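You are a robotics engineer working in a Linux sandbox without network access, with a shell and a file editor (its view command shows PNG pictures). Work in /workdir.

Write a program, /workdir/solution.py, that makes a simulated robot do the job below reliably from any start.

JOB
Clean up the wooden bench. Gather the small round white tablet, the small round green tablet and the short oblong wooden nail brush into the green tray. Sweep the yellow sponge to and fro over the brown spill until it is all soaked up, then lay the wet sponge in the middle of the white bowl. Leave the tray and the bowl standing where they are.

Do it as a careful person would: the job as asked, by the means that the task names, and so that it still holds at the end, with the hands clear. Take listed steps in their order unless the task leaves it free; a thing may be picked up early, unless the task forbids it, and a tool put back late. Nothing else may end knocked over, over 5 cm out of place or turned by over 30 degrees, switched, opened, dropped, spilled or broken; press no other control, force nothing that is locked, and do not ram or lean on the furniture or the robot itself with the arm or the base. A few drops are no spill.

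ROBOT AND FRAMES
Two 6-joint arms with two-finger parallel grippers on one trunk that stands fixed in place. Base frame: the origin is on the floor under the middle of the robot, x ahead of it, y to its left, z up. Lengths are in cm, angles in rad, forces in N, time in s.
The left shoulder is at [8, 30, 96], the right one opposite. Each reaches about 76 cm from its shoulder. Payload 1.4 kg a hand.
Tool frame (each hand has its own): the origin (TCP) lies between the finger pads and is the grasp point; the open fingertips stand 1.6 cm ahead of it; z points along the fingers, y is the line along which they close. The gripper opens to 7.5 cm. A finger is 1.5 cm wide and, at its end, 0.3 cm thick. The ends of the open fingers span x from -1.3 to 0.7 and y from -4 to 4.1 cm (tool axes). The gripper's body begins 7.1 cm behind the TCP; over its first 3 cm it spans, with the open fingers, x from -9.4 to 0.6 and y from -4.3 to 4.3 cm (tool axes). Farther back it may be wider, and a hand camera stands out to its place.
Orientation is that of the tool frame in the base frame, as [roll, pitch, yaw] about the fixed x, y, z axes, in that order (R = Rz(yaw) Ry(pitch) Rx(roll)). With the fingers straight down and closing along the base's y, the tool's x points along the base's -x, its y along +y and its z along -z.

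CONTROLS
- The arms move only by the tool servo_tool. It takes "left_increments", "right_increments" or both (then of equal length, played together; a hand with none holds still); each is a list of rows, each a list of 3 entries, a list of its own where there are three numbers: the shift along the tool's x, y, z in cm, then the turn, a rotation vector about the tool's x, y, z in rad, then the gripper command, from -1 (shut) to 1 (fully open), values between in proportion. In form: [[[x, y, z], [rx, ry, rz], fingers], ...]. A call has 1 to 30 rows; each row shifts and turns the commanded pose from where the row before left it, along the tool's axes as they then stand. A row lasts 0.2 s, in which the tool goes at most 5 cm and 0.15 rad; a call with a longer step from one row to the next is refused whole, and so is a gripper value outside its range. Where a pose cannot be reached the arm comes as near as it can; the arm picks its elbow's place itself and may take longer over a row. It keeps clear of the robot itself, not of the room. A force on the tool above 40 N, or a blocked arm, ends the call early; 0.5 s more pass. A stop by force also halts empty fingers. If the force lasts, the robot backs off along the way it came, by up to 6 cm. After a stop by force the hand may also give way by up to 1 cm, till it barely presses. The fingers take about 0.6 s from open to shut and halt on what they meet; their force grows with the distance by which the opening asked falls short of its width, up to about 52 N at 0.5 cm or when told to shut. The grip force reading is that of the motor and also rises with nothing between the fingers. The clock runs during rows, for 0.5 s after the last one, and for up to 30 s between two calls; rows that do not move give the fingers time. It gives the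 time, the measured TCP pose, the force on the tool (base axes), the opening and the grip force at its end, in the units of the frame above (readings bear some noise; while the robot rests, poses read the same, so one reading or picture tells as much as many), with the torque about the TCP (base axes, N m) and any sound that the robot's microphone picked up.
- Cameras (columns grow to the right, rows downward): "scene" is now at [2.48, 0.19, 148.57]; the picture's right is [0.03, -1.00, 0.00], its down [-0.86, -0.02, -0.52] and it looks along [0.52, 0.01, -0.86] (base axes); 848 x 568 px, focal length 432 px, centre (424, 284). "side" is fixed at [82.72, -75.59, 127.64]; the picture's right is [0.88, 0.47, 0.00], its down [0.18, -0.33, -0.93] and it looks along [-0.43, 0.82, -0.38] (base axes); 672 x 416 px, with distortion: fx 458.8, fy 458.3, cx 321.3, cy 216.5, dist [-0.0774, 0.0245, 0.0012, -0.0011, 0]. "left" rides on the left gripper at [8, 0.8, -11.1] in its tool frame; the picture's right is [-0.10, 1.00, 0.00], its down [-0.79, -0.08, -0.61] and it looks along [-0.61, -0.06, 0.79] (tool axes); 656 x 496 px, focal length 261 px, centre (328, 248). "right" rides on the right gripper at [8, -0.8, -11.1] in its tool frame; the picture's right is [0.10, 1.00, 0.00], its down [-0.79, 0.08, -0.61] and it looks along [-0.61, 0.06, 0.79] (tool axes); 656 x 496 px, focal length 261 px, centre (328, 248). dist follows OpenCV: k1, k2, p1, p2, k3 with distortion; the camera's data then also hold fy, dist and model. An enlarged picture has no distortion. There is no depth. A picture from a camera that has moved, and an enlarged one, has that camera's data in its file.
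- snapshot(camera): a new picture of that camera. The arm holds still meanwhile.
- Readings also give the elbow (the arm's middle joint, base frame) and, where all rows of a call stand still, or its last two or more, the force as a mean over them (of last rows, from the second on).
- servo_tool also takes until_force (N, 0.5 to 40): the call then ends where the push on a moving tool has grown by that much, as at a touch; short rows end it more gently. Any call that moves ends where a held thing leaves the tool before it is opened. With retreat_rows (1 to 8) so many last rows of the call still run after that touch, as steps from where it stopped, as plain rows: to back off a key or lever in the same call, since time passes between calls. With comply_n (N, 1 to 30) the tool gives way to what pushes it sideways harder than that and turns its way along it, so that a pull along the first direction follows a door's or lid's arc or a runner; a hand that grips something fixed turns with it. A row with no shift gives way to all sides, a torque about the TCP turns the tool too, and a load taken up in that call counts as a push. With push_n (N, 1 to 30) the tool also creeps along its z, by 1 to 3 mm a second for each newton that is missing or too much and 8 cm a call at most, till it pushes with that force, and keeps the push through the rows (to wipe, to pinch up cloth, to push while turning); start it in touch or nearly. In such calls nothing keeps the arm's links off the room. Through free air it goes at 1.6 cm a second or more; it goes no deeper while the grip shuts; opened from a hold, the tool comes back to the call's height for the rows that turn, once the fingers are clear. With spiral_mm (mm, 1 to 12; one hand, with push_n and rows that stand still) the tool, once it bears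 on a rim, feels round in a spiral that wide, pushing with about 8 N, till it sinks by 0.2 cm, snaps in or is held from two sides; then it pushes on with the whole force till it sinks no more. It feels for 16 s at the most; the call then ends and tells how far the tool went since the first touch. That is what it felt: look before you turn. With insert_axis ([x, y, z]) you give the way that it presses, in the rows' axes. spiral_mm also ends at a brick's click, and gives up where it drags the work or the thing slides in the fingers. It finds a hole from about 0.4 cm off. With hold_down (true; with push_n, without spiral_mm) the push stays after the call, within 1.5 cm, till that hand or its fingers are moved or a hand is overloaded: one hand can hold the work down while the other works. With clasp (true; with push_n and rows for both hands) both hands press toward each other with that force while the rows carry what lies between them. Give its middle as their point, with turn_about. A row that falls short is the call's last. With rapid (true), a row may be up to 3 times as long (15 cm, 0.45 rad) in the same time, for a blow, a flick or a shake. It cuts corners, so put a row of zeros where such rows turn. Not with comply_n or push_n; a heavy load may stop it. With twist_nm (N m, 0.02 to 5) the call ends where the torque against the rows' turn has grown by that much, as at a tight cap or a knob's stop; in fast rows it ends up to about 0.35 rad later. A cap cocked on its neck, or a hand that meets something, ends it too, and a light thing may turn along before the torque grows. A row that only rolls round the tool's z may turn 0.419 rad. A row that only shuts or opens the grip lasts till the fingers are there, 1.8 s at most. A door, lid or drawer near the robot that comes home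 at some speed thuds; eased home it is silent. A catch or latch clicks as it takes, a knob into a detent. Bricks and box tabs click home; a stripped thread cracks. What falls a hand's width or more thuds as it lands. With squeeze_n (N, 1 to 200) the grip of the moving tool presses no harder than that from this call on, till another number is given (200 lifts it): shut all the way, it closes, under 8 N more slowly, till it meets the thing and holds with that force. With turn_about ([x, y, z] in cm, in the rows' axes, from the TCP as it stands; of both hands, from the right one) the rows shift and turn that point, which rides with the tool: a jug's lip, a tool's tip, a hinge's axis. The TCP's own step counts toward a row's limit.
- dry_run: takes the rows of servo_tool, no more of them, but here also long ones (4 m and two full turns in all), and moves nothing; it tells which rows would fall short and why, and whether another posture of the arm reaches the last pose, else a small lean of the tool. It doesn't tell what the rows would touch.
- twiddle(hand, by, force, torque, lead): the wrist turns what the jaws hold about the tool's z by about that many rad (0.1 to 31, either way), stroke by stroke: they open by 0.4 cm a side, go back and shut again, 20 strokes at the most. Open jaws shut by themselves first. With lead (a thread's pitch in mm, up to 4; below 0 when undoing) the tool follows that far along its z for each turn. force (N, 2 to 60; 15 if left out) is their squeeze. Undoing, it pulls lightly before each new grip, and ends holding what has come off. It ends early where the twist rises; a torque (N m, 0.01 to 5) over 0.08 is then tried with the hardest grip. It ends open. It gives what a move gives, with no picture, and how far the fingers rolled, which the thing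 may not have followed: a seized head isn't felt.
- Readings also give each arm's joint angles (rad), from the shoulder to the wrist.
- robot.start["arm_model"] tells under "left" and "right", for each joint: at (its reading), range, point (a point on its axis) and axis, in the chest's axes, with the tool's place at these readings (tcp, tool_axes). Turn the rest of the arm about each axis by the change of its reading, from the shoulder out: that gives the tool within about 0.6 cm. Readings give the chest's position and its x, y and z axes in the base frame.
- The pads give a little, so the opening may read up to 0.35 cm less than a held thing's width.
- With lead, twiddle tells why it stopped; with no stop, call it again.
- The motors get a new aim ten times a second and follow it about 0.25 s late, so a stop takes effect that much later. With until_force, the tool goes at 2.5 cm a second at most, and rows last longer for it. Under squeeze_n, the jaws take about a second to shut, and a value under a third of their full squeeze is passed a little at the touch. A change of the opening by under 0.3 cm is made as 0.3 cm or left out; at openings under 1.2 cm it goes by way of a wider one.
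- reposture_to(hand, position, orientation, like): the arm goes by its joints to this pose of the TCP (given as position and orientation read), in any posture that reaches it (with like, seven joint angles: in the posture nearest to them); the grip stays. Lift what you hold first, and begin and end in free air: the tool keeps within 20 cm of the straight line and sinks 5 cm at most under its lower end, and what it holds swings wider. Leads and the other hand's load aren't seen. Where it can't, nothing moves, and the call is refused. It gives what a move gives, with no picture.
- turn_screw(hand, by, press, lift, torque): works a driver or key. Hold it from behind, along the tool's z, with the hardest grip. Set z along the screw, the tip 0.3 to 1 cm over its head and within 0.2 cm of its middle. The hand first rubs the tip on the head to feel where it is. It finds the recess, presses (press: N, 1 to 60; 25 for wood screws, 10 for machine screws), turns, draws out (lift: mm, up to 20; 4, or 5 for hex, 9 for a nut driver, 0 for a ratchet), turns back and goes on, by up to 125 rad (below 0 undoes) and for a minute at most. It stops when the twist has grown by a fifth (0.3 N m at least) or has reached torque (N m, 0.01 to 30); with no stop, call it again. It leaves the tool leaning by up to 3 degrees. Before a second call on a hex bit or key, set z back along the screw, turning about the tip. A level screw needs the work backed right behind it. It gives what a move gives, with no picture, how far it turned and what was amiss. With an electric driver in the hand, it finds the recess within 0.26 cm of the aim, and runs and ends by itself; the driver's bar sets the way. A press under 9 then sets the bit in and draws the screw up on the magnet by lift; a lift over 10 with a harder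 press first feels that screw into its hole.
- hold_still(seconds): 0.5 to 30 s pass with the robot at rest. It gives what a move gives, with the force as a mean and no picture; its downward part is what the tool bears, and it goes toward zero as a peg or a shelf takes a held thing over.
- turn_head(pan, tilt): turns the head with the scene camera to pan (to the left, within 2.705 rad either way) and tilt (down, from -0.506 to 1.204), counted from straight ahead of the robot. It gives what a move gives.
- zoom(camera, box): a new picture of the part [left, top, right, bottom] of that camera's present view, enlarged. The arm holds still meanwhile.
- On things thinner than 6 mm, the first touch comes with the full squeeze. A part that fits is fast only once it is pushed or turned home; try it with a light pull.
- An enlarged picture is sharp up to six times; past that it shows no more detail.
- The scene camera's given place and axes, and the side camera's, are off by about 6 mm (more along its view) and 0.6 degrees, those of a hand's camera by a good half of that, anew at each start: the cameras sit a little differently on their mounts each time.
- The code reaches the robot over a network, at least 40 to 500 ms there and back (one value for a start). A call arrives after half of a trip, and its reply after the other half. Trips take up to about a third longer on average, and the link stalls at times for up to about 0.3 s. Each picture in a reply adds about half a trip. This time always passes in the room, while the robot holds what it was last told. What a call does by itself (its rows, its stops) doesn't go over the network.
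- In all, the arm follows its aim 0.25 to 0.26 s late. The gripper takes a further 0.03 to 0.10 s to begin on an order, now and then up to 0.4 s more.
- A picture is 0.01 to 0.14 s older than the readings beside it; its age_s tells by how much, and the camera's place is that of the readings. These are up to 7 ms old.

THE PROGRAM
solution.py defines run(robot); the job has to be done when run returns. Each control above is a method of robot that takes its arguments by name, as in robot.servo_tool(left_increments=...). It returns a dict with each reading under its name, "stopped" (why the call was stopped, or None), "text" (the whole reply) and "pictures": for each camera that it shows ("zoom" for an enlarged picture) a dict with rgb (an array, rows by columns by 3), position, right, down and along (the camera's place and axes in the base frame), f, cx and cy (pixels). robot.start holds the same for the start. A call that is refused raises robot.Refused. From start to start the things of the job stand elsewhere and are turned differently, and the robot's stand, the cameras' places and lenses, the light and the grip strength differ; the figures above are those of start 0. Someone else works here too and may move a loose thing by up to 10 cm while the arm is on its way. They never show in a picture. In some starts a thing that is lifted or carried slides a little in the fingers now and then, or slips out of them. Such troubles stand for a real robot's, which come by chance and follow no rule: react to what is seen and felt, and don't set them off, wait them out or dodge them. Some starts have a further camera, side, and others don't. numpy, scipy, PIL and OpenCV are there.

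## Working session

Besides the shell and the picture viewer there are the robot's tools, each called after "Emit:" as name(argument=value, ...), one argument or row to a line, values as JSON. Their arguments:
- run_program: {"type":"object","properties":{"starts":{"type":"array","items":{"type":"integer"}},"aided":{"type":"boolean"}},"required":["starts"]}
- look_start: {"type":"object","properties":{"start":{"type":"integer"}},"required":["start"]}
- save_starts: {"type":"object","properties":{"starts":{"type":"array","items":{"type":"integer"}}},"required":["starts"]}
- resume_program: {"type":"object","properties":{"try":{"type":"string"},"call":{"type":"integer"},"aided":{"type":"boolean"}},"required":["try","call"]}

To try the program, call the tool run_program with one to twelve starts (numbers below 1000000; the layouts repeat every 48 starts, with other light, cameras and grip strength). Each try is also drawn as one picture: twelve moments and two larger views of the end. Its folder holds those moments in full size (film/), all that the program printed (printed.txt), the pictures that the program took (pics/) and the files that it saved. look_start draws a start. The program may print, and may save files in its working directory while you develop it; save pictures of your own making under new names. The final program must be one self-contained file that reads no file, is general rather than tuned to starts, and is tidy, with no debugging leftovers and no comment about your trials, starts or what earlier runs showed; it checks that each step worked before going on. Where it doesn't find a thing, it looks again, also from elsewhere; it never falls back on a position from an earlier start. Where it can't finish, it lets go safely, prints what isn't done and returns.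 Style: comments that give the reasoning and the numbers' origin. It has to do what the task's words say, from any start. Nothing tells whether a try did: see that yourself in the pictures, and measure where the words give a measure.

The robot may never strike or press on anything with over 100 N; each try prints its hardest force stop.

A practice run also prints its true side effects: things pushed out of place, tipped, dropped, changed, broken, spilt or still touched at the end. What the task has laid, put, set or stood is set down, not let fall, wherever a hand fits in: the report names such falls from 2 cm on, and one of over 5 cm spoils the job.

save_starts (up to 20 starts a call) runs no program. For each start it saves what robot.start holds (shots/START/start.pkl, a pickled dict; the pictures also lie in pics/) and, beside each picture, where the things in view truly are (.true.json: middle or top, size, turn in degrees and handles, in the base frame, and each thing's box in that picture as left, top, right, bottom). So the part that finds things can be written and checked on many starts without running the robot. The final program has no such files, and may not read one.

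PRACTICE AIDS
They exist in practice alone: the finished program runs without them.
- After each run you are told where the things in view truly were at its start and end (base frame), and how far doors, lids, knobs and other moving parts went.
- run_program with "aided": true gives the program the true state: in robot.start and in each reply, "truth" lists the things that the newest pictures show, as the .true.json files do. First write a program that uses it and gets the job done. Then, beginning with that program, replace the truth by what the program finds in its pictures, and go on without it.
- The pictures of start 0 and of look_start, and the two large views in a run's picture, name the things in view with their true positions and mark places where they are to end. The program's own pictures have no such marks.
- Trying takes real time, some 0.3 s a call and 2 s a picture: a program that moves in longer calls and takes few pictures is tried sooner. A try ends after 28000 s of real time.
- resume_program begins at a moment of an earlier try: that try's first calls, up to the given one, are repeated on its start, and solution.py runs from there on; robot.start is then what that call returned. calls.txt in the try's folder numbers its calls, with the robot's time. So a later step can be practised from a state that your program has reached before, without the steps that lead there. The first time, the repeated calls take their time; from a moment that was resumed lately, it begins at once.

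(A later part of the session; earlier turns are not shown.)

```bash
cd /workdir && cat src/c_arm.py src/d_plan.py
```

```text
# ------------------------------------------------------------------ the arms

CLEAR_Z = BENCH_Z + 9.0         # pinch height at which an empty hand clears the 6 cm tray


def attitude(heading, lean, cant=0.0):
    """Tool axes from angles in degrees.

    At (0, 0, 0) the fingers point down, close along y, and the camera is on the
    robot's side. `heading` turns that about the vertical, `lean` swings the
    fingertips away from the camera's side, `cant` tilts the line of closing.
    """
    angles = np.stack(np.broadcast_arrays(heading, np.negative(lean), cant), -1)
    return Rotation.from_euler("ZYX", angles, degrees=True).as_matrix() @ np.diag([-1.0, 1.0, -1.0])


def angles_of(axes):
    """The heading, lean and cant of tool axes."""
    return Rotation.from_matrix(axes @ np.diag([-1.0, 1.0, -1.0])).as_euler("ZYX", degrees=True) * [1, -1, 1]


class Kinematics:
    """Closed-form model of one arm, for the pinch point, built from the robot's own arm model.

    The arm is a base yaw, three parallel pitch joints, and a swing and a roll
    whose axes meet in a wrist point that lies in the arm's plane.
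    """

    def __init__(self, model, chest):
        real = [i for i, axis in enumerate(model["axis"]) if np.linalg.norm(axis) > 0.5]
        self.at = np.array(model["at"])[real]
        self.limits = np.array(model["range"])[real]
        self.points = p = np.array(model["point"])[real] + chest
        axes = np.array(model["axis"])[real]
        self.axes = axes / np.linalg.norm(axes, axis=1, keepdims=True)
        self.tool = Rotation.from_matrix(np.array(model["tool_axes"]).T).as_matrix()
        self.pinch = np.array(model["tcp"]) + chest + self.tool @ PINCH
        wrist = p[5] + self.axes[5] * ((p[4] - p[5]) @ self.axes[5])
        self.wrist = self.tool.T @ (wrist - self.pinch)
        self.base = p[0, :2]
        self.shoulder = np.linalg.norm(p[1, :2] - self.base)
        self.links = [np.linalg.norm(v) for v in (p[2] - p[1], p[3] - p[2], wrist - p[3])]
        # Each joint's sense and zero follow from nudging it in the forward model.
        rest = self._geometric(self.pinch, self.tool)[0]
        nudged = self._geometric(*self.forward(self.at + 0.05 * np.eye(6)))[0]
        self.sense = np.sign(np.diag(nudged) - rest)
        self.zero = self.at - self.sense * rest

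    def forward(self, joints):
        """Poses for rows of joint angles."""
        turn, shift = np.eye(3), np.zeros(3)
        for point, axis, angle in zip(self.points, self.axes, (joints - self.at).T):
            step = Rotation.from_rotvec(np.outer(angle, axis)).as_matrix()
            shift = shift + (turn @ (point - step @ point)[..., None])[..., 0]
            turn = turn @ step
        return turn @ self.pinch + shift, turn @ self.tool

    def _geometric(self, point, axes):
        upper, fore, hand = self.links
        wrist = point + axes @ self.wrist
        dx, dy = wrist[..., 0] - self.base[0], wrist[..., 1] - self.base[1]
        yaw = np.arctan2(dy, dx)
        c, s = np.cos(yaw), np.sin(yaw)
        x, z = axes[..., 0], axes[..., 2]
        pitch = np.arctan2(c * z[..., 0] + s * z[..., 1], -z[..., 2])
        swing = np.arcsin(np.clip(c * z[..., 1] - s * z[..., 0], -1, 1))
        unrolled = np.stack([-c * np.cos(pitch), -s * np.cos(pitch), -np.sin(pitch)], -1)
        roll = np.arctan2((np.cross(unrolled, x) * z).sum(-1), (unrolled * x).sum(-1))
        out = np.hypot(dx, dy) - self.shoulder - hand * np.sin(pitch)
        up = wrist[..., 2] - self.points[1, 2] + hand * np.cos(pitch)
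        span = np.hypot(out, up)
        bend = np.arccos(np.clip((span**2 - upper**2 - fore**2) / (2 * upper * fore), -1, 1))
        rise = np.arctan2(up, out) + np.arctan2(fore * np.sin(bend), upper + fore * np.cos(bend))
        angles = [yaw, rise, bend, pitch - rise + bend - np.pi / 2, swing, roll]
        return np.stack(angles, -1), upper + fore - span

    def inverse(self, point, axes):
        return self.zero + self.sense * self._geometric(point, axes)[0]

    def margin(self, point, axes):
        """Reach to spare in cm; a joint's room counts 15 cm a radian, the hand's length."""
        angles, slack = self._geometric(point, axes)
        joints = self.zero + self.sense * angles
        room = np.minimum(joints - self.limits[:, 0], self.limits[:, 1] - joints).min(-1)
        return np.minimum(slack, 15 * room)

    def bearing(self, point):
        """Direction from the arm's base to points, degrees."""
        return np.degrees(np.arctan2(point[..., 1] - self.base[1], point[..., 0] - self.base[0]))

    def eased(self, point, axes):
        """The axes, leaned outward as little as it takes to reach the point.

        The reach shrinks with height, and leaning the hand makes up for it.
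        """
        across = turn_z(self.bearing(point + axes @ self.wrist)) @ [0.0, -1.0, 0.0]
        extra = np.radians(np.arange(0, 40, 0.5))
        options = Rotation.from_rotvec(np.outer(extra, across)).as_matrix() @ axes
        return options[np.argmax(np.minimum(self.margin(point, options), 0.35) - 0.01 * extra)]


def hand_spheres(opening):
    """The hand as spheres (x, y, z, radius) about the pinch point, from the gripper's measures."""
    spheres = [(8.7, 0, -12, 1.7), (4.5, 0, -12, 1.0),              # camera and its stalk
               (-4.4, 0, -9, 4.5), (-4.4, 0, -14, 3.3), (-8.3, 0, -18, 4.0)]    # body and wrist
    for side in (-1, 1):
        spheres += [(x, side * (opening / 2 + y), z, radius) for x, y, z, radius in (
            (-0.1, 0.1, 1.0, 0.5), (-0.8, 0.3, -1.3, 1.0), (-0.6, 0.6, -3.8, 1.2),
            (-3.3, 0.6, -3.8, 1.4), (-0.8, 1.0, -6.5, 1.5), (-7.0, 1.0, -6.5, 2.2))]
    spheres = np.array(spheres, float)
    return spheres[:, :3] - PINCH, spheres[:, 3]


def crowding(points, axes, opening, obstacles):
    """By how much the hand, at these poses, lacks the room it should have (0: it has it).

    A part needs 0.7 cm plus a tenth of its distance from the fingertips, since
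    the hand's true attitude is off by up to 6 degrees.
    """
    centres, radii = hand_spheres(opening)
    lever = np.linalg.norm(centres[:, [0, 2]], axis=1)
    placed = points[:, None] + centres @ axes.transpose(0, 2, 1)
    room = np.where(lever > 6, placed[..., 2] - BENCH_Z, np.inf)    # the fingers may touch down
    for thing in obstacles:
        room = np.minimum(room, thing.distance(placed))
    return np.maximum(0.7 + 0.1 * lever + radii - room, 0).max(1)


class Arm:
    """One arm. It keeps the commanded pose (`aim`) apart from the measured one.

    Joint friction lets the hand trail its aim by a centimetre or more, against
    the last direction of travel, and a centimetre of aim beyond a contact
    presses with only about 5 N.
    """

    def __init__(self, robot, side):
        self.robot, self.side = robot, side
        self.outward = 1 if side == "left" else -1
        self.model = Kinematics(robot.start["arm_model"][side], np.array(robot.start["chest position"]))
        self._read(robot.start)
        self.aim, self.aim_axes = self.point, self.axes
        self.grip = 1.0
        self.camera = HandCamera(robot.start["pictures"][side], self.point, self.axes, self.opening)

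    def _read(self, reply):
        self.axes = Rotation.from_euler("xyz", reply[self.side + "_orientation"]).as_matrix()
        self.point = np.array(reply[self.side + "_position"]) + self.axes @ PINCH
        self.opening = reply[self.side + "_gripper_width"]

    @property
    def lag(self):
        return self.point - self.aim

    def look(self, empty=True):
        picture = self.robot.snapshot(camera=self.side)["pictures"][self.side]
        return self.camera.view(picture, self.opening, empty)

    def _play(self, points, axes, **options):
        """Send one row per pose. A call that ends early leaves the aim where the hand is."""
        for first in range(0, len(points), 30):
            rows = []
            for point, turned in zip(points[first:first + 30], axes[first:first + 30]):
                shift = (point - turned @ PINCH) - (self.aim - self.aim_axes @ PINCH)
                turn = Rotation.from_matrix(self.aim_axes.T @ turned).as_rotvec()
                rows.append([(self.aim_axes.T @ shift).tolist(), turn.tolist(), self.grip])
                self.aim, self.aim_axes = point, turned
            reply = self.robot.servo_tool(**{self.side + "_increments": rows}, **options)
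            self._read(reply)
            if reply["stopped"] or np.linalg.norm(self.lag) > 5:
                self.aim, self.aim_axes = self.point, self.axes
                raise Trouble(f"the {self.side} arm stopped short ({reply['stopped']})")

    def follow(self, points, axes, step=3.0):
        """Move along a finely sampled path at up to `step` cm a row, starting and ending gently."""
        points, axes = np.vstack([self.aim, points]), np.concatenate([[self.aim_axes], axes])
        turns = Rotation.from_matrix(axes[:-1].transpose(0, 2, 1) @ axes[1:]).as_rotvec()
        shifts = np.diff(points, axis=0)
        # A row may turn 0.15 rad; 0.13 leaves room for rounding.
        effort = np.maximum(np.linalg.norm(shifts, axis=1) / step, np.linalg.norm(turns, axis=1) / 0.13)
        along = np.r_[0, np.cumsum(effort + 1e-9)]
        count = int(np.ceil(along[-1])) + 1
        pace = np.r_[0.5, np.ones(count - 2), 0.5]
        at = np.interp(np.cumsum(pace) / pace.sum() * along[-1], along, np.arange(len(along)))
        index = np.minimum(at.astype(int), len(shifts) - 1)
        part = (at - index)[:, None]
        self._play(points[index] + part * shifts[index],
                   axes[index] @ Rotation.from_rotvec(part * turns[index]).as_matrix())

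    def slide(self, point, axes=None, step=2.5):
        """Move the aim in a straight line, leaning only as far as the reach demands."""
        axes = self.aim_axes if axes is None else axes
        part = np.linspace(0, 1, 9)[1:, None]
        points = self.aim + part * (point - self.aim)
        turn = Rotation.from_matrix(self.aim_axes.T @ axes).as_rotvec()
        turned = self.aim_axes @ Rotation.from_rotvec(part * turn).as_matrix()
        self.follow(points, np.array([self.model.eased(*pose) for pose in zip(points, turned)]), step)

    def settle(self, point, axes=None, within=0.2, step=2.0):
        """Bring the measured pinch point to a place, by aiming off against the lag.

        Coming from above it stops a little high rather than low, as a reversal
        would first have to cross the joints' dead band.
        """
        self.slide(np.r_[point[:2] - 0.5 * self.lag[:2], point[2]], axes, step)
        for _ in range(4):
            miss = point - self.point
            if self.lag[2] > 1.8:       # friction alone holds the hand up by 1.2 cm at most
                raise Trouble(f"something is under the {self.side} hand")
            if np.linalg.norm(miss[:2]) < within and abs(miss[2]) < 2 * within:
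                return
            if abs(miss[2]) < within:
                miss[2] = 0
            self.slide(self.aim + miss, axes, step)

    def rise(self, height, axes=None):
        """Go straight up until the hand really is that high."""
        for _ in range(2):
            if self.point[2] < height - 0.3:
                ahead = max(-self.lag[2], 0.8)      # going up, the hand trails at least this much
                self.slide(np.r_[self.aim[:2], height + ahead], axes)

    def travel(self, point, axes, floor):
        """Swing to a pose by the joints, which is always in reach, with the hand above `floor`."""
        start = self.model.inverse(self.aim, self.aim_axes)
        end = self.model.inverse(point, self.model.eased(point, axes))
        part = np.linspace(0, 1, 41)[:, None]
        centres, radii = hand_spheres(self.opening)
        for hump in np.arange(0, 0.4, 0.02):        # raise the shoulder mid-way where the path sags
            joints = start + part * (end - start)
            joints[:, 1] += self.model.sense[1] * hump * np.sin(np.pi * part[:, 0])
            points, turned = self.model.forward(joints)
            lowest = (points[:, 2:] + turned[:, 2] @ centres.T - radii).min(1)
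            if lowest.min() > min(floor, lowest[0], lowest[-1]) - 0.2:
                break
        self.follow(points[1:], turned[1:], step=3.5)

    def touch_down(self, height, axes=None, deeper=1.6):
        """Lower until something holds the hand up, expected with the pinch point at `height`.

        The force reading is mostly joint friction, so contact is told by the
        hand falling further behind its aim than it did in free air.
        """
        free = max(self.lag[2], 0.0)
        for target in np.arange(height - 0.6, height - deeper - 0.7, -0.5):
            self.slide(np.r_[self.aim[:2], target - free], axes, step=0.8)
            pressed = self.lag[2] - free
            if pressed > 0.55:
                self.slide(self.aim + (pressed - 0.1) * UP, axes)     # rest on it, don't press
                return True
        return False

    def set_grip(self, opening, rows=4, **options):
        self.grip = float(np.clip(2 * opening / FULL_OPENING - 1, -1, 1))
        self._play([self.aim] * rows, [self.aim_axes] * rows, **options)

    def park(self):
        """Beside the robot, clear of the bench and out of the head camera's view of it."""
        place = np.array([18.0, 52.0 * self.outward, CLEAR_Z + 2])
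        if apart(self.aim, place) > 1:
            self.rise(CLEAR_Z)
            self.travel(place, attitude(60 * self.outward, 0), CLEAR_Z)


# ------------------------------------------------------------------ planning

@dataclass(frozen=True)
class Hold:
    """How a kind of thing is gripped."""
    height: float       # of the pinch point over the thing's foot
    opening: float      # of the fingers on the way down: the thing's width and room to aim
    squeeze: float      # N
    widths: tuple       # openings that mean it is held; the pads give, the sponge squashes


TABLET_HOLD = Hold(0.8, 5.4, 20, (2.3, 3.5))
HOLDS = {
    WHITE: TABLET_HOLD,
    GREEN: TABLET_HOLD,
    BRUSH: Hold(1.9, 6.0, 25, (2.6, 4.4)),
    SPONGE: Hold(1.8, FULL_OPENING, 12, (1.5, 6.3)),
}


@dataclass(frozen=True)
class Plan:
    point: np.ndarray
    angles: np.ndarray      # heading, lean, cant
    cost: float

    @property
    def axes(self):
        return attitude(*self.angles)


def sight_room(arm, points, axes, thing, obstacles):
    """By how much, up to 2 cm, the line from the hand's camera to a thing clears the obstacles."""
    camera = points + axes @ arm.camera.offset
    line = np.linspace(camera, thing.foot + thing.shape.size[2] / 2 * UP, 14)
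    return np.min([np.full(line.shape[:-1], 2.0)] + [other.distance(line) for other in obstacles], (0, 1))


def best_pose(arm, points, angles, cost, opening, obstacles, watched=None):
    """The cheapest of the candidate poses once reach, room and view are counted, or None."""
    axes = attitude(*angles.T)
    # The aim lies up to a centimetre under the hand and the approach comes from above.
    margin = np.minimum(arm.model.margin(points - UP, axes), arm.model.margin(points + UP, axes))
    fits = np.flatnonzero(margin > 0.45)
    if not len(fits):
        return None
    points, angles, axes = points[fits], angles[fits], axes[fits]
    lack = crowding(points, axes, opening, obstacles)
    roll = arm.model.inverse(points, axes)[:, 5]
    cost = cost[fits] + 4 * lack + 0.6 * np.maximum(1.5 - margin[fits], 0) + 0.1 * roll**2
    if watched:
        cost += 1.5 * (2 - sight_room(arm, points, axes, watched, obstacles).clip(0))
    best = np.argmin(cost)
    return Plan(points[best], angles[best], cost[best])


def plan_grasp(arm, thing, obstacles, failed, least_lean=None):
    """Choose the attitude for gripping a thing across its width, as upright as the reach allows.

    Attitudes that have `failed` cost extra, so that a retry comes in another way.
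    """
    hold = HOLDS[thing.kind]
    headings = np.arange(-180, 180, 5) if thing.shape.round else [thing.yaw, thing.yaw + 180]
    angles = grid(headings, np.arange(-35, 53, 2.5), np.arange(-15, 16, 2.5))
    cost = (angles[:, 1] / 30) ** 2 + (angles[:, 2] / 7) ** 2
    if least_lean is not None:
        cost += (np.maximum(least_lean - angles[:, 1], 0) / 4) ** 2
    for plan in filter(None, failed):
        cost += 0.5 * ramp(np.linalg.norm((angles - plan.angles + 180) % 360 - 180, axis=1), 20, 0)
    points = np.tile(thing.foot + hold.height * UP, (len(angles), 1))
    return best_pose(arm, points, angles, cost, hold.opening, obstacles, thing)


def plan_put(arm, kind, grasp, spots, spot_cost, obstacles):
    """Choose one of the spots (places for the thing's foot) and an attitude for setting it down.

    The lean of the grasp is kept where there is room, so the thing lands flat.
    """
    shape, hold = SHAPES[kind], HOLDS[kind]
    options = grid(np.arange(len(spots)), np.arange(-180, 180, 15), np.arange(-20, 46, 5))
    spot = options[:, 0].astype(int)
    angles = np.c_[options[:, 1:], np.full(len(options), grasp.angles[2])]
    # Off its level, the thing's lower end touches first and the rest drops that far.
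    drop = shape.size[0] / 2 * np.abs(np.sin(np.radians(angles[:, 1] - grasp.angles[1])))
    cost = spot_cost[spot] + 2 * drop**2 + (angles[:, 1] / 40) ** 2
    # The thing itself, as discs along its length, wants 2 cm of free floor around it.
    half = (shape.size[0] - shape.size[1]) / 2 * turn_z(angles[:, 0])[..., 0]
    discs = spots[spot] + np.multiply.outer([-1, 0, 1], half)
    for thing in obstacles:
        gap = thing.distance(discs).min(0) - shape.size[1] / 2
        cost = cost + 3 * np.maximum(2.0 - gap, 0)
    points = spots[spot] + (hold.height + drop)[:, None] * UP
    return best_pose(arm, points, angles, cost, shape.size[1] + 1.5, obstacles)


def tray_spots(tray, kind, eye):
    """Places on the tray's floor, and what each costs.

    The tablets go toward its ends and the brush to the middle, where possible
    not behind the near wall as seen from the `eye`, so that they can be checked.
    """
    local = grid(np.arange(-7.5, 8, 1.5), np.arange(-4.5, 5, 1.5), [FLOOR[TRAY]])
    along = np.abs(local[:, 0]) - (0 if kind == BRUSH else 6.5)
    spots = tray.foot + local @ turn_z(tray.yaw).T
    at_rim = spots + (eye - spots) * (tray.shape.size[2] - 1) / (eye[2] - BENCH_Z)
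    return spots, (along**2 + local[:, 1] ** 2) / 30 + 0.5 * np.maximum(tray.beyond(at_rim) + 2.5, 0)


def wipe_strokes(wet, yaw):
    """Places for the sponge's middle that take it to and fro over these points, in lanes.

    It sweeps across its width, the way the fingers hold it best. Lanes and strokes
    overshoot the wet points by about 3 cm: the errors of camera and arm, and the lag.
    """
    turn = turn_z(yaw)
    low, high = (wet @ turn).min(0), (wet @ turn).max(0)
    middle = (low + high) / 2
    aside = max((high - low)[0] / 2 + 3 - SHAPES[SPONGE].size[0] / 2, 1.0)
    ends = [min(low[1] - 0.5, middle[1] - 3), max(high[1] + 1.0, middle[1] + 3)]
    return np.array([[middle[0] + lane * aside, end, BENCH_Z]
                     for lane in (0, 1, -1, 0) for end in 2 * ends + ends[:1]]) @ turn.T


def wiping_lean(arm, wet, yaw):
    """The least lean with which the arm reaches all its strokes, with a centimetre to spare."""
    strokes = wipe_strokes(wet, yaw) + HOLDS[SPONGE].height * UP
    leans = np.arange(0, 46, 2.5)
    return next((lean for lean in leans if arm.model.margin(strokes, attitude(yaw, lean)).min() > 1), leans[-1])
```

```bash
cd /workdir && cat src/e_job.py; cat dev/trace.py
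```

```text
# ------------------------------------------------------------------- the job

ATTEMPTS = 6            # at each thing, before it is left undone
MOVED = 4.5             # head and hand camera differ by up to 3.5 cm; more means that it was moved
MIDDLE = 1.6            # the sponge counts as in the bowl's middle within this


@dataclass(frozen=True)
class Load:
    """What a hand holds, and the pose it was taken in."""
    arm: Arm
    kind: str
    grasp: Plan
    offset: np.ndarray      # to add to a place that the head sees, for this arm to get there


class Job:
    """Looks at the bench, does the next thing that is not yet done, and looks again."""

    def __init__(self, robot):
        self.robot = robot
        self.arms = Arm(robot, "left"), Arm(robot, "right")
        self.things = {}            # as of the last survey
        self.overview = None        # that survey's first view
        self.spill = None           # its points as first seen
        self.dry = False
        self.gathered = set()       # litter that was in the tray when last seen
        self.load = None
        self.tried = {kind: [] for kind in HOLDS}
        self.misses = dict.fromkeys([*SHAPES, SPILL], 0)

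    # Looking

    def head_view(self):
        return View(self.robot.snapshot(camera="scene")["pictures"]["scene"])

    def close_view(self, wide, area):
        """An enlargement of an area of the bench, given the head's present view."""
        pixels = wide.project(grid(*area.T, [BENCH_Z]))
        size = np.array(wide.hidden.shape[::-1])
        box = np.r_[np.clip(pixels.min(0), 0, size - 40), np.clip(pixels.max(0), 40, size)]
        return View(self.robot.zoom(camera="scene", box=box.astype(int).tolist())["pictures"]["zoom"])

    def views(self):
        """Ever more searching looks: the whole bench, enlarged, sideways, then from the hands."""
        yield self.overview
        for y in (0, 35, -35):
            yield self.close_view(self.overview, np.array([[28, y - 30], [78, y + 30]]))
        for pan in (0.5, -0.5):
            self.robot.turn_head(pan=pan, tilt=1.05)
            yield self.head_view()
        for arm in self.arms:
            for x, y, heading in ((42, 50, -10), (46, 30, 0), (42, 4, 10), (40, 4, -50)):
                arm.travel(np.array([x, y * arm.outward, CLEAR_Z + 8]), attitude(heading * arm.outward, 15),
                           CLEAR_Z + 5)
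                yield arm.look()
            arm.park()

    def home(self):
        """Both hands beside the robot, and the head facing the bench."""
        for arm in self.arms:
            arm.park()
        self.robot.turn_head(pan=0.05, tilt=0.9)

    def survey(self):
        """Find everything afresh.

        Not searched for are things that two full searches have missed, and those
        last seen in the tray, where one may well hide another.
        """
        self.home()
        self.overview, self.things = self.head_view(), {}
        for view in self.views():
            for kind in SHAPES:
                if kind not in self.things and (thing := view.find(kind)):
                    self.things[kind] = self.grounded(thing, view)
                if kind in FLOOR and kind in self.things and not view.on_hand:
                    view.hide_front(self.things[kind])
            if self.spill is None:
                self.spill = view.puddle()
            if all(self.misses[kind] >= 2 for kind in self.missing() - self.gathered):
                break
        for kind in self.missing():
            self.misses[kind] += 1
        if TRAY in self.things:
            self.gathered = {kind for kind in LITTER if self.holds(TRAY, self.things.get(kind))} \
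                | self.gathered & self.missing()
        if view is not self.overview:
            self.home()

    def missing(self):
        return {*SHAPES, *[SPILL] * (self.spill is None)} - {*self.things}

    def grounded(self, thing, view):
        """The sighting at the height of what it lies on; the head's line of sight then shifts it."""
        floor = max([0.0] + [FLOOR[kind] for kind in FLOOR if thing.kind in HOLDS and self.holds(kind, thing)])
        thing = replace(thing, foot=np.r_[thing.foot[:2], BENCH_Z + floor])
        return view.fit(thing) if floor and not view.on_hand else thing

    def holds(self, container, thing):
        return thing is not None and container in self.things and self.things[container].covers(thing)

    def others(self, kind):
        """What the hand has to keep clear of. The bowl counts as solid, so not while the thing is in it."""
        skipped = (kind, BOWL) if self.holds(BOWL, self.things.get(kind)) else (kind,)
        return [thing for thing in self.things.values() if thing.kind not in skipped]

    def hand_by(self, container):
        return self.arms[int(self.things[container].foot[1] < 0)]

    def leftovers(self):
        """The points at and around the spill that are still wet."""
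        area = np.array([self.spill.min(0) - 4, self.spill.max(0) + 4])[:, :2]
        view = self.close_view(self.overview, area + [[-3], [3]])
        for thing in self.others(SPONGE):
            view.hide(thing.hull())
        return view.drops(area)

    # Taking and setting down

    def sight(self, view, expected):
        """The thing in a hand's view; if it is not about where expected, start over."""
        thing = view.find(expected.kind, expected)
        if thing is None or apart(thing.foot, expected.foot) > MOVED:
            raise Trouble(f"the {expected.kind} is not where it was")
        turned = 0 if thing.shape.round else (thing.yaw - expected.yaw + 90) % 180 - 90
        if abs(turned) > 20:
            raise Trouble(f"the {expected.kind} has been turned")
        return replace(thing, yaw=expected.yaw + turned)

    def check_neighbours(self, view, thing):
        """Start over if a loose thing has been moved near; up to 2 cm is the cameras' own difference."""
        shift = thing.foot - self.things[thing.kind].foot
        for other in self.others(thing.kind):
            seen = other.kind in HOLDS and other.kind not in self.gathered and view.find(other.kind, other)
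            if seen and apart(seen.foot, thing.foot) < 12 and apart(seen.foot - shift, other.foot) > 3:
                raise Trouble(f"the {other.kind} has been moved")

    def check_hold(self):
        low, high = HOLDS[self.load.kind].widths
        if not low < self.load.arm.opening < high:
            raise Trouble(f"the {self.load.kind} is not in the fingers")

    def pick(self, arm, thing, plan):
        """Close in on a thing in stages, aiming anew at each, then grip it and check the grip.

        A thing that will be hidden from the camera low down is sighted once, from
        as little to the side as shows it, and taken on that.
        """
        kind, hold, first_yaw = thing.kind, HOLDS[thing.kind], thing.yaw
        self.tried[kind].append(plan)
        blind = sight_room(arm, plan.point, plan.axes, thing, self.others(kind)) < 1.2
        vantages = np.r_[plan.point[:2], CLEAR_Z] + np.outer([0, -4, 4, -8, 8, -12], [0, arm.outward, 0])
        best = np.argmax(sight_room(arm, vantages, plan.axes, thing, self.others(kind)))
        arm.set_grip(hold.opening, rows=0)
        arm.travel(vantages[best], plan.axes, CLEAR_Z)
        for stage in range(1 if blind else 2):
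            view = arm.look()
            thing = self.sight(view, thing)
            if stage == 0:
                self.check_neighbours(view, thing)
            axes = turn_z(thing.yaw - first_yaw) @ plan.axes
            if apart(arm.point, thing.foot) > 3:
                arm.slide(np.r_[thing.foot[:2], arm.aim[2]], axes)
            arm.settle(thing.foot + (thing.shape.size[2] + 2.2) * UP, axes)    # tips 1.6 cm over it
        if not thing.shape.round:
            arm.settle(thing.foot + hold.height * UP, axes, step=1.0)
        elif blind:
            arm.touch_down(thing.foot[2] + hold.height, axes)
        else:
            self.straddle(arm, thing, axes)
        # Of the difference between the two cameras, about two thirds holds for other places too.
        offset = (thing.foot - plan.point) * [0.7, 0.7, 0]
        self.load = Load(arm, kind, replace(plan, point=arm.point, angles=angles_of(arm.axes)), offset)
        arm.set_grip(0, rows=5, squeeze_n=hold.squeeze)
        self.check_hold()

    def straddle(self, arm, tablet, axes):
        """Stand the fingertips on the bench beside a tablet, with its middle between the pads."""
        for _ in range(3):
            arm.touch_down(tablet.foot[2] + TABLET_HOLD.height, axes)
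            tablet = self.sight(arm.look(), tablet)
            along, across, high = (arm.point - tablet.foot) @ turn_z(angles_of(arm.axes)[0])
            # The pads are 1.4 cm wide, and the tips have to be lower than the tablet's top.
            if abs(along) < 0.55 and abs(across) < 1.0 and high < 1.6:
                return
            arm.rise(tablet.foot[2] + 3.0, axes)
            arm.settle(tablet.foot + 3.0 * UP, axes)
        raise Trouble(f"the fingers do not get down beside the {tablet.kind}")

    def carry(self, plan):
        """Lift the load till it clears the tray by 2.5 cm, and swing it over a planned pose."""
        arm, height = self.load.arm, CLEAR_Z - 0.5 + HOLDS[self.load.kind].height
        arm.rise(height)
        self.check_hold()
        arm.travel(np.r_[plan.point[:2], height + 0.5], plan.axes, CLEAR_Z - 0.5)
        self.check_hold()

    def set_down(self, point, axes):
        """Lower the load until it is borne, then open just enough and go straight up."""
        arm, shape = self.load.arm, SHAPES[self.load.kind]
        arm.settle(np.r_[point[:2], arm.point[2]], axes, within=0.5)
        arm.settle(point + 2.2 * UP, axes, within=0.4)
        if not arm.touch_down(point[2] + 0.7, axes, deeper=3.0):
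            raise Trouble(f"nothing bears the {self.load.kind}")
        self.load = None
        arm.set_grip(shape.size[1] + 1.3)
        arm.rise(CLEAR_Z)

    def let_go(self):
        """After trouble: put back what is still held where it was taken, and clear the hands."""
        if self.load:
            arm, grasp = self.load.arm, self.load.grasp
            try:
                self.check_hold()
                if apart(arm.point, grasp.point) > 3:
                    self.carry(grasp)
                self.set_down(grasp.point, grasp.axes)
            except Trouble:
                self.load = None
                arm.set_grip(HOLDS[SPONGE].opening)
        for arm in self.arms:
            arm.rise(CLEAR_Z)

    # The steps

    def best_grasp(self, kind, obstacles):
        """Cost, arm and plan for taking litter. The hand across from the tray costs a second trip."""
        options = [(np.inf, None, None)]
        for arm in self.arms:
            if plan := plan_grasp(arm, self.things[kind], obstacles, self.tried[kind]):
                options.append((plan.cost + 4 * (arm is not self.hand_by(TRAY)), arm, plan))
        return min(options, key=lambda option: option[0])

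    def gather(self, kind, later):
        """Into the tray; if that hand reaches it badly, the other first brings it nearer.

        Where litter that is to be gathered `later` is in the hand's way, that goes first.
        """
        thing, tray, others, near = self.things[kind], self.things[TRAY], self.others(kind), self.hand_by(TRAY)
        cost, arm, plan = self.best_grasp(kind, others)
        for first in later:
            if self.best_grasp(kind, [other for other in others if other.kind != first])[0] < cost - 1.5:
                return self.gather(first, later[later.index(first) + 1:])
        if plan is None:
            self.tried[kind].append(None)
            raise Trouble(f"the {kind} is out of reach")
        self.pick(arm, thing, plan)
        for _ in range(3):
            if arm is near:
                spots, cost = tray_spots(tray, kind, self.overview.place)
            else:
                spots = self.overview.bare_spots(thing.shape.size[0] / 2 + 2.5)
                cost = (apart(spots, np.r_[near.model.base, 0]) / 25) ** 2
            plan = plan_put(arm, kind, self.load.grasp, spots, cost, others)
            if plan is None:
                break
            plan = replace(plan, point=plan.point + self.load.offset)
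            self.carry(plan)
            # The arm hides part of the tray now, so failing to see it is no sign that it moved.
            seen = self.head_view().find(TRAY, tray)
            if seen is None or apart(seen.foot, tray.foot) < 2:
                return self.set_down(plan.point, plan.axes)
            tray = self.things[TRAY] = seen
            others = self.others(kind)
        raise Trouble(f"no place to set the {kind} down")

    def wipe(self, wet, press):
        """Sweep the held sponge to and fro over the wet points, aiming `press` cm into the bench."""
        arm, grasp = self.load.arm, self.load.grasp
        yaw = arm.model.bearing(wet.mean(0)) / 2        # half-way between the arm's line and square on
        axes = attitude(yaw, *grasp.angles[1:])
        strokes = wipe_strokes(wet, yaw)
        # Shorten the strokes that would take the sponge to within 1.5 cm of another thing.
        for _ in range(20):
            for stroke in strokes:
                hull = Thing(SPONGE, stroke, yaw).hull()
                if any(thing.beyond(hull).min() < 1.5 for thing in self.others(SPONGE)):
                    stroke += 0.1 * (wet.mean(0) - stroke)
        strokes += self.load.offset
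        height = BENCH_Z + HOLDS[SPONGE].height
        if apart(arm.point, strokes[0]) > 9 or self.holds(BOWL, self.things[SPONGE]):
            self.carry(replace(grasp, point=strokes[0], angles=angles_of(axes)))
        else:
            arm.rise(grasp.point[2] + 2)
        arm.settle(np.r_[strokes[0, :2], height + 3], axes, within=0.5)
        if not arm.touch_down(height + 1, axes, deeper=3.5):
            raise Trouble("the sponge does not meet the bench")
        level = arm.point[2] - press
        corners = np.vstack([arm.aim, strokes + (level - BENCH_Z) * UP])
        points = np.vstack([np.linspace(a, b, 6)[1:] for a, b in zip(corners, corners[1:])])
        arm.follow(points, np.array([arm.model.eased(point, axes) for point in points]), step=2.0)
        self.check_hold()
        arm.rise(height + 3)

    def wipe_and_stow(self):
        """Wipe until the bench shows no liquid, then lay the sponge in the middle of the bowl."""
        sponge, bowl, others = self.things[SPONGE], self.things[BOWL], self.others(SPONGE)
        arm = self.hand_by(BOWL)
        wet = np.vstack([self.spill, self.leftovers()])     # with the splashes around it
        lean = wiping_lean(arm, wet, arm.model.bearing(wet.mean(0)) / 2)
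        plan = plan_grasp(arm, sponge, others, self.tried[SPONGE], lean)
        if plan is None:
            self.tried[SPONGE].append(None)
            raise Trouble("the sponge is out of reach")
        self.pick(arm, sponge, plan)
        others = [thing for thing in others if thing.kind != BOWL]
        put = plan_put(arm, SPONGE, self.load.grasp, bowl.foot[None] + FLOOR[BOWL] * UP, np.zeros(1), others)
        if put is None:
            raise Trouble("the bowl is out of reach")
        put = replace(put, point=put.point + self.load.offset)
        for press in (0.8, 1.2, 1.6, 2.0):
            if not self.dry:
                self.wipe(wet, press)
            self.carry(put)         # which also takes the hand out of the head's view of the spill
            wet = self.leftovers()
            self.dry = not len(wet)
            if self.dry:
                break
        for _ in range(2):
            # Both as the hand sees them, since the sponge may have shifted in the fingers.
            view = arm.look(empty=False)
            held = view.fit(Thing(SPONGE, arm.point - HOLDS[SPONGE].height * UP, angles_of(arm.axes)[0]))
            view.hide(held.hull())
            bowl = view.find(BOWL, bowl)
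            if bowl is None:
                raise Trouble("the bowl is not where it was")
            offset = arm.point - held.foot if held.match > 0.4 else HOLDS[SPONGE].height * UP
            target = bowl.foot + FLOOR[BOWL] * UP + offset
            if apart(target, arm.point) < 3:
                break
            arm.settle(np.r_[target[:2], arm.point[2]], put.axes, within=0.5)
        self.set_down(target, put.axes)

    # Keeping track

    def undone(self):
        """What the last survey leaves to do: a description for each kind of thing concerned."""
        tasks = {kind: f"the {kind} is not in the tray" for kind in LITTER if kind not in self.gathered}
        sponge, bowl = self.things.get(SPONGE), self.things.get(BOWL)
        if not self.dry:
            tasks[SPONGE] = "the spill is not all soaked up"
        elif not sponge or not bowl or apart(sponge.foot, bowl.foot) > MIDDLE:
            tasks[SPONGE] = "the sponge is not in the middle of the bowl"
        return tasks

    def advance(self):
        """Survey the bench and do the next step; False when there is none that can be done."""
        self.survey()
        self.dry = self.dry and not len(self.leftovers())
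        ready = []
        for kind in self.undone():
            missing = {kind, *((BOWL, SPILL) if kind == SPONGE else (TRAY,))} & self.missing()
            if not ready and any(self.misses[lost] < 2 for lost in missing):
                return True
            if not missing and len(self.tried[kind]) < ATTEMPTS:
                ready.append(kind)
        if litter := [kind for kind in ready if kind in LITTER]:
            self.gather(litter[0], litter[1:])
        elif ready:
            self.wipe_and_stow()
        return bool(ready)


def run(robot):
    job = Job(robot)
    for _ in range(5 * ATTEMPTS):
        try:
            if not job.advance():
                break
        except (Trouble, robot.Refused) as trouble:
            print(f"Starting over, as {trouble}.")
            with suppress(Trouble, robot.Refused):
                job.let_go()
    for task in job.undone().values():
        print(f"Not done: {task}.")


# ---- development tracing (not part of the final program)
import functools, traceback
np.set_printoptions(precision=2, suppress=True, linewidth=200)
_log = open("log.txt", "w")
_print = print
def log(*a): _print(*a, file=_log, flush=True)
def print(*a): log("PRINT", *a); _print(*a)
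def _f(x):
    if isinstance(x, Thing): return "%s%s yaw %.0f m %.2f" % (x.kind[:5], x.foot, x.yaw, x.match)
    if isinstance(x, Plan): return "plan%s %s cost %.2f" % (x.point, x.angles, x.cost)
    if isinstance(x, Arm): return x.side
    if isinstance(x, np.ndarray): return str(x) if x.size <= 3 else ("axes%s" % angles_of(x).round() if x.shape == (3, 3) else "array%s" % (x.shape,))
    if isinstance(x, float): return "%.2f" % x
    return str(x)[:30]
def _wrap(cls, name, indent, after=None):
    fn = getattr(cls, name)
    @functools.wraps(fn)
    def w(self, *a, **k):
        if cls is Job and after is None: log(indent + name, *map(_f, a))
        r = fn(self, *a, **k)
        if after: log(indent + name, *map(_f, a), "->", _f(r), after(self))
        return r
    setattr(cls, name, w)
for n in ("gather", "pick", "carry", "set_down", "wipe", "wipe_and_stow", "let_go", "straddle"): _wrap(Job, n, "")
_wrap(Job, "survey", "", lambda s: "\n   " + "\n   ".join(map(_f, s.things.values())) + "\n   spill %s" % (None if s.spill is None else (len(s.spill), s.spill.min(0), s.spill.max(0)),))
_wrap(Job, "leftovers", "", lambda s: "")
_st = lambda s: "at %s lag %s ang %s w %.2f t %.0f" % (s.point, s.lag, angles_of(s.axes).round(), s.opening, _T[0])
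for n in ("settle", "touch_down", "set_grip", "travel", "rise"): _wrap(Arm, n, "    ", _st)
_find = View.find
def _tf(self, kind, near=None, **k):
    r = _find(self, kind, near, **k)
    if near is not None or r is None: log("  find", kind, "hand" if self.on_hand else "head", "->", _f(r))
    return r
View.find = _tf
_T = [0]
_read = Arm._read
def _tr(self, reply): _T[0] = reply.get("time_s", 0); _read(self, reply)
Arm._read = _tr
_run = run
def run(robot):
    try: _run(robot)
    except Exception: log(traceback.format_exc()); raise
```

```bash
cd /workdir && cat dev/o2.py && python dev/o2.py runs/00[6-9]* runs/010* 2>&1 | tail -50
```

```text
import re,glob,numpy as np
def vec(s,k=0): return np.array([float(x) for x in re.findall(r'\[([^\]]*)\]',s)[k].split()])
def at(s): return vec(s[s.index(' at '):])
for r in sorted(glob.glob('runs/00[789]_*')+glob.glob('runs/01*')):
    L=open(r+'/log.txt').read().split('\n')
    i=next(i for i,l in enumerate(L) if l.startswith('pick right spong'))
    f=[vec(l)[2] for l in L[i:i+9] if 'find sponge' in l]; j=next(j for j in range(i,len(L)) if L[j].startswith('    set_grip 0 '))
    td=next((l for l in L[j:j+7] if 'touch_down' in l),None)
    print(r[5:].ljust(12),'fit z %.1f %.1f'%tuple(f[:2]),'before %.1f after %.1f'%(at(L[j-1])[2],at(L[j])[2]),'w',L[j].split(' w ')[1][:4],'touch %.1f'%at(td)[2] if td else '')
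007_start13  fit z 86.7 86.6 before 88.4 after 89.1 w 3.27 touch 88.5
007_start2   fit z 87.2 86.4 before 88.3 after 88.5 w 3.28 touch 88.5
007_start3   fit z 87.0 86.8 before 88.3 after 88.6 w 3.78 touch 88.9
007_start4   fit z 87.0 86.8 before 88.8 after 89.1 w 2.99 touch 89.3
007_start5   fit z 87.3 87.1 before 88.7 after 89.6 w 2.91 touch 89.7
007_start6   fit z 87.4 87.2 before 88.8 after 89.2 w 3.48 touch 89.1
007_start8   fit z 87.0 86.9 before 88.6 after 88.7 w 3.65 touch 88.8
007_start9   fit z 86.5 85.7 before 87.2 after 87.3 w 3.74 touch 88.3
008_start13  fit z 86.7 86.7 before 88.1 after 88.5 w 3.76 touch 88.2
008_start15  fit z 87.0 86.8 before 88.2 after 88.6 w 3.66 touch 88.3
008_start2   fit z 87.3 86.4 before 88.0 after 88.0 w 3.48 touch 88.2
009_start10  fit z 87.8 87.6 before 89.7 after 90.6 w 1.84 
009_start11  fit z 86.8 86.7 before 88.1 after 88.4 w 3.80 touch 88.3
009_start12  fit z 86.9 86.8 before 88.4 after 88.3 w 3.92 touch 88.4
009_start14  fit z 86.6 86.4 before 88.4 after 88.5 w 3.24 touch 89.1
009_start16  fit z 86.9 86.8 before 88.4 after 88.4 w 3.74 touch 88.8
009_start17  fit z 87.2 87.2 before 88.7 after 89.2 w 3.52 touch 88.9
009_start18  fit z 87.5 87.2 before 88.8 after 89.7 w 2.99 touch 89.4
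009_start19  fit z 86.5 86.1 before 87.8 after 87.7 w 3.66 touch 88.4
010_start48  fit z 87.0 86.9 before 88.6 after 88.5 w 3.75 touch 88.4
010_start50  fit z 87.0 86.3 before 87.9 after 87.8 w 3.88 touch 88.0
010_start51  fit z 87.0 86.8 before 88.6 after 88.9 w 3.33 touch 88.9
010_start52  fit z 86.9 86.8 before 88.6 after 88.4 w 3.94 touch 88.5
010_start53  fit z 87.4 87.2 before 88.7 after 88.9 w 3.77 touch 88.7
010_start54  fit z 87.3 87.3 before 88.7 after 89.3 w 3.50 touch 88.8
010_start55  fit z 87.0 86.9 before 88.3 after 88.7 w 3.60 touch 88.5
010_start56  fit z 87.0 86.9 before 88.5 after 88.8 w 3.47 touch 88.9
010_start57  fit z 86.5 85.5 before 87.6 after 87.5 w 3.55 touch 88.0
010_start58  fit z 87.8 87.7 before 89.3 after 90.0 w 3.08 touch 89.9
010_start61  fit z 86.8 86.7 before 88.2 after 89.1 w 2.99 touch 89.0
010_start65  fit z 87.3 87.1 before 88.8 after 89.5 w 3.07 touch 89.6
```

```bash
cd /workdir && grep -n -A60 wipe_and_stow runs/009_start10/log.txt | head -120
```

```text
134:wipe_and_stow
135-pick right spong[ 56.58 -20.01  86.  ] yaw 12 m 0.86 plan[ 56.58 -20.01  87.8 ] [11.87 22.5   0.  ] cost 0.56
136-    set_grip 7.50 -> None at [ 18.06 -52.03  96.57] lag [ 0.06 -0.03 -0.43] ang [-60.  -1.  -0.] w 7.50 t 174
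137-    travel [ 56.58 -20.01  95.  ] axes[12. 22. -0.] 95.00 -> None at [ 56.34 -19.95  95.16] lag [-0.24  0.07  0.16] ang [12. 23.  0.] w 7.50 t 181
138-  find sponge hand -> spong[ 57.13 -19.87  87.76] yaw 10 m 0.86
139-    settle [ 57.13 -19.87  93.36] axes[10. 22.  0.] -> None at [ 57.02 -19.8   93.32] lag [-0.23  0.1  -0.05] ang [10. 23.  0.] w 7.50 t 183
140-  find sponge hand -> spong[ 57.   -19.81  87.59] yaw 10 m 0.86
141-    settle [ 57.   -19.81  93.19] axes[10. 22.  0.] -> None at [ 56.91 -19.75  93.07] lag [-0.21  0.1  -0.11] ang [10. 22.  0.] w 7.50 t 185
142-    settle [ 57.   -19.81  89.39] axes[10. 22.  0.] -> None at [ 57.05 -19.71  89.72] lag [-0.22  0.07 -0.79] ang [10. 22.  0.] w 7.50 t 188
143-    set_grip 0 -> None at [ 57.21 -19.88  90.59] lag [-0.06 -0.1   0.08] ang [10. 23.  0.] w 1.84 t 195
144-wipe array(1554, 3) 0.80
145-PRINT Starting over, as the right arm stopped short (stopped in row 2 (right hand): the held thing left the tool; the commanded pose is now the measured one).
146-let_go
147-    set_grip 7.50 -> None at [ 57.16 -19.87  92.09] lag [-0.04  0.01 -0.17] ang [10. 23.  0.] w 7.48 t 198
148-    rise 95.00 -> None at [17.85 52.2  97.16] lag [-0.15  0.2   0.16] ang [60. -1.  0.] w 4.96 t 198
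149-    rise 95.00 -> None at [ 57.21 -20.18  96.22] lag [ 0.01 -0.29  0.42] ang [10. 23. -0.] w 7.48 t 200
150-    rise 95.00 -> None at [ 57.21 -20.18  96.22] lag [ 0.01 -0.29  0.42] ang [10. 23. -0.] w 7.48 t 200
151-    travel [ 18. -52.  97.] axes[-60.  -0.   0.] 95.00 -> None at [ 18.01 -52.07  96.79] lag [ 0.01 -0.07 -0.21] ang [-60.  -0.   0.] w 7.48 t 204
152-survey -> None 
153-   tray[50.45 36.93 86.  ] yaw 71 m 0.81
154-   bowl[ 49.95 -34.04  86.  ] yaw -0 m 0.71
155-   white[47.4  31.47 86.4 ] yaw 0 m 0.92
156-   green[51.76 42.63 86.4 ] yaw 1 m 0.88
157-   nail [48.98 36.72 86.4 ] yaw 3 m 0.90
158-   spong[ 56.41 -19.44  86.  ] yaw 15 m 0.86
159-   spill (1554, array([ 48.8, -13.8,  86. ]), array([56.6, -4. , 86. ]))
160:wipe_and_stow
161-pick right spong[ 56.41 -19.44  86.  ] yaw 15 m 0.86 plan[ 56.41 -19.44  87.8 ] [14.58 22.5   0.  ] cost 0.99
162-    set_grip 7.50 -> None at [ 18.01 -52.07  96.79] lag [ 0.01 -0.07 -0.21] ang [-60.  -0.   0.] w 7.48 t 204
163-    travel [ 56.41 -19.44  95.  ] axes[15. 22.  0.] 95.00 -> None at [ 56.48 -19.43  95.24] lag [0.07 0.01 0.24] ang [14. 23.  0.] w 7.48 t 212
164-  find sponge hand -> spong[ 56.93 -19.26  87.79] yaw 13 m 0.86
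165-    settle [ 56.93 -19.26  93.39] axes[13. 22.  0.] -> None at [ 56.86 -19.21  93.46] lag [-0.12 -0.    0.67] ang [13. 23. -0.] w 7.48 t 215
166-  find sponge hand -> spong[ 56.77 -19.18  87.63] yaw 13 m 0.86
167-    settle [ 56.77 -19.18  93.23] axes[13. 22.  0.] -> None at [ 56.72 -19.2   93.21] lag [-0.11 -0.02 -0.02] ang [13. 23.  0.] w 7.48 t 217
168-    settle [ 56.77 -19.18  89.43] axes[13. 22.  0.] -> None at [ 56.71 -19.17  89.26] lag [-0.14  0.02 -0.68] ang [13. 22.  0.] w 7.48 t 220
169-    set_grip 0 -> None at [ 56.81 -19.15  89.89] lag [-0.04  0.04 -0.04] ang [13. 22.  0.] w 2.96 t 225
170-wipe array(1554, 3) 0.80
171-    rise 91.26 -> None at [ 56.92 -19.15  92.4 ] lag [0.07 0.04 0.34] ang [13. 23.  0.] w 2.96 t 226
172-    settle [ 53.74 -14.54  90.8 ] axes[12. 22.  0.] -> None at [ 53.56 -14.75  90.26] lag [-0.14 -0.19 -0.54] ang [12. 21.  0.] w 2.96 t 228
173-    touch_down 88.80 axes[12. 22.  0.] -> True at [ 53.65 -14.65  89.62] lag [-0.05 -0.09  0.41] ang [12. 23.  0.] w 2.96 t 231
174-    rise 90.80 -> None at [ 53.62 -14.17  91.78] lag [-0.12  0.37  0.18] ang [12. 22.  1.] w 2.96 t 255
175-carry plan[ 49.95 -34.04  89.07] [ 0.   20.    0.21] cost 0.31
176-    rise 96.30 -> None at [ 53.65 -14.24  97.55] lag [-0.09  0.3   0.45] ang [12. 23.  1.] w 2.96 t 257
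177-    travel [ 49.95 -34.04  96.8 ] axes[-0. 20.  0.] 94.50 -> None at [ 49.68 -33.83  96.45] lag [-0.27  0.21 -0.35] ang [ 0. 19. -0.] w 2.96 t 259
178-leftovers -> [] 
179-  find bowl hand -> bowl[ 50.82 -34.47  86.45] yaw 2 m 0.78
180-set_down [ 50.64 -34.68  90.73] axes[-0. 20.  0.]
181-    settle [ 50.64 -34.68  96.45] axes[-0. 20.  0.] -> None at [ 50.51 -34.57  96.72] lag [-0.27  0.22  0.28] ang [ 0. 20. -0.] w 2.96 t 261
182-    settle [ 50.64 -34.68  92.93] axes[-0. 20.  0.] -> None at [ 50.82 -34.63  93.51] lag [0.05 0.16 0.58] ang [ 0. 21. -0.] w 2.96 t 263
183-    touch_down 91.43 axes[-0. 20.  0.] -> True at [ 50.6  -34.64  89.7 ] lag [-0.18  0.15  0.73] ang [ 0. 21.  0.] w 2.96 t 271
184-    set_grip 7.30 -> None at [ 50.62 -34.63  89.37] lag [-0.15  0.16  0.4 ] ang [ 0. 20.  0.] w 7.34 t 273
185-    rise 95.00 -> None at [ 50.74 -34.72  95.34] lag [-0.04  0.07 -0.46] ang [ 0. 20.  0.] w 7.34 t 274
186-    rise 95.00 -> None at [ 50.74 -34.72  95.34] lag [-0.04  0.07 -0.46] ang [ 0. 20.  0.] w 7.34 t 274
187-    travel [ 18. -52.  97.] axes[-60.  -0.   0.] 95.00 -> None at [ 18.4  -52.16  96.83] lag [ 0.4  -0.16 -0.17] ang [-59.  -0.   0.] w 7.34 t 278
188-survey -> None 
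189-   tray[50.45 36.92 86.  ] yaw 71 m 0.81
190-   bowl[ 49.87 -34.    86.  ] yaw -0 m 0.65
191-   white[47.4  31.47 86.4 ] yaw 0 m 0.92
192-   green[51.75 42.63 86.4 ] yaw 1 m 0.88
193-   nail [48.98 36.72 86.4 ] yaw 3 m 0.90
194-   spong[ 50.06 -34.24  87.1 ] yaw -0 m 0.90
195-   spill (1554, array([ 48.8, -13.8,  86. ]), array([56.6, -4. , 86. ]))
196-leftovers -> [] 
```

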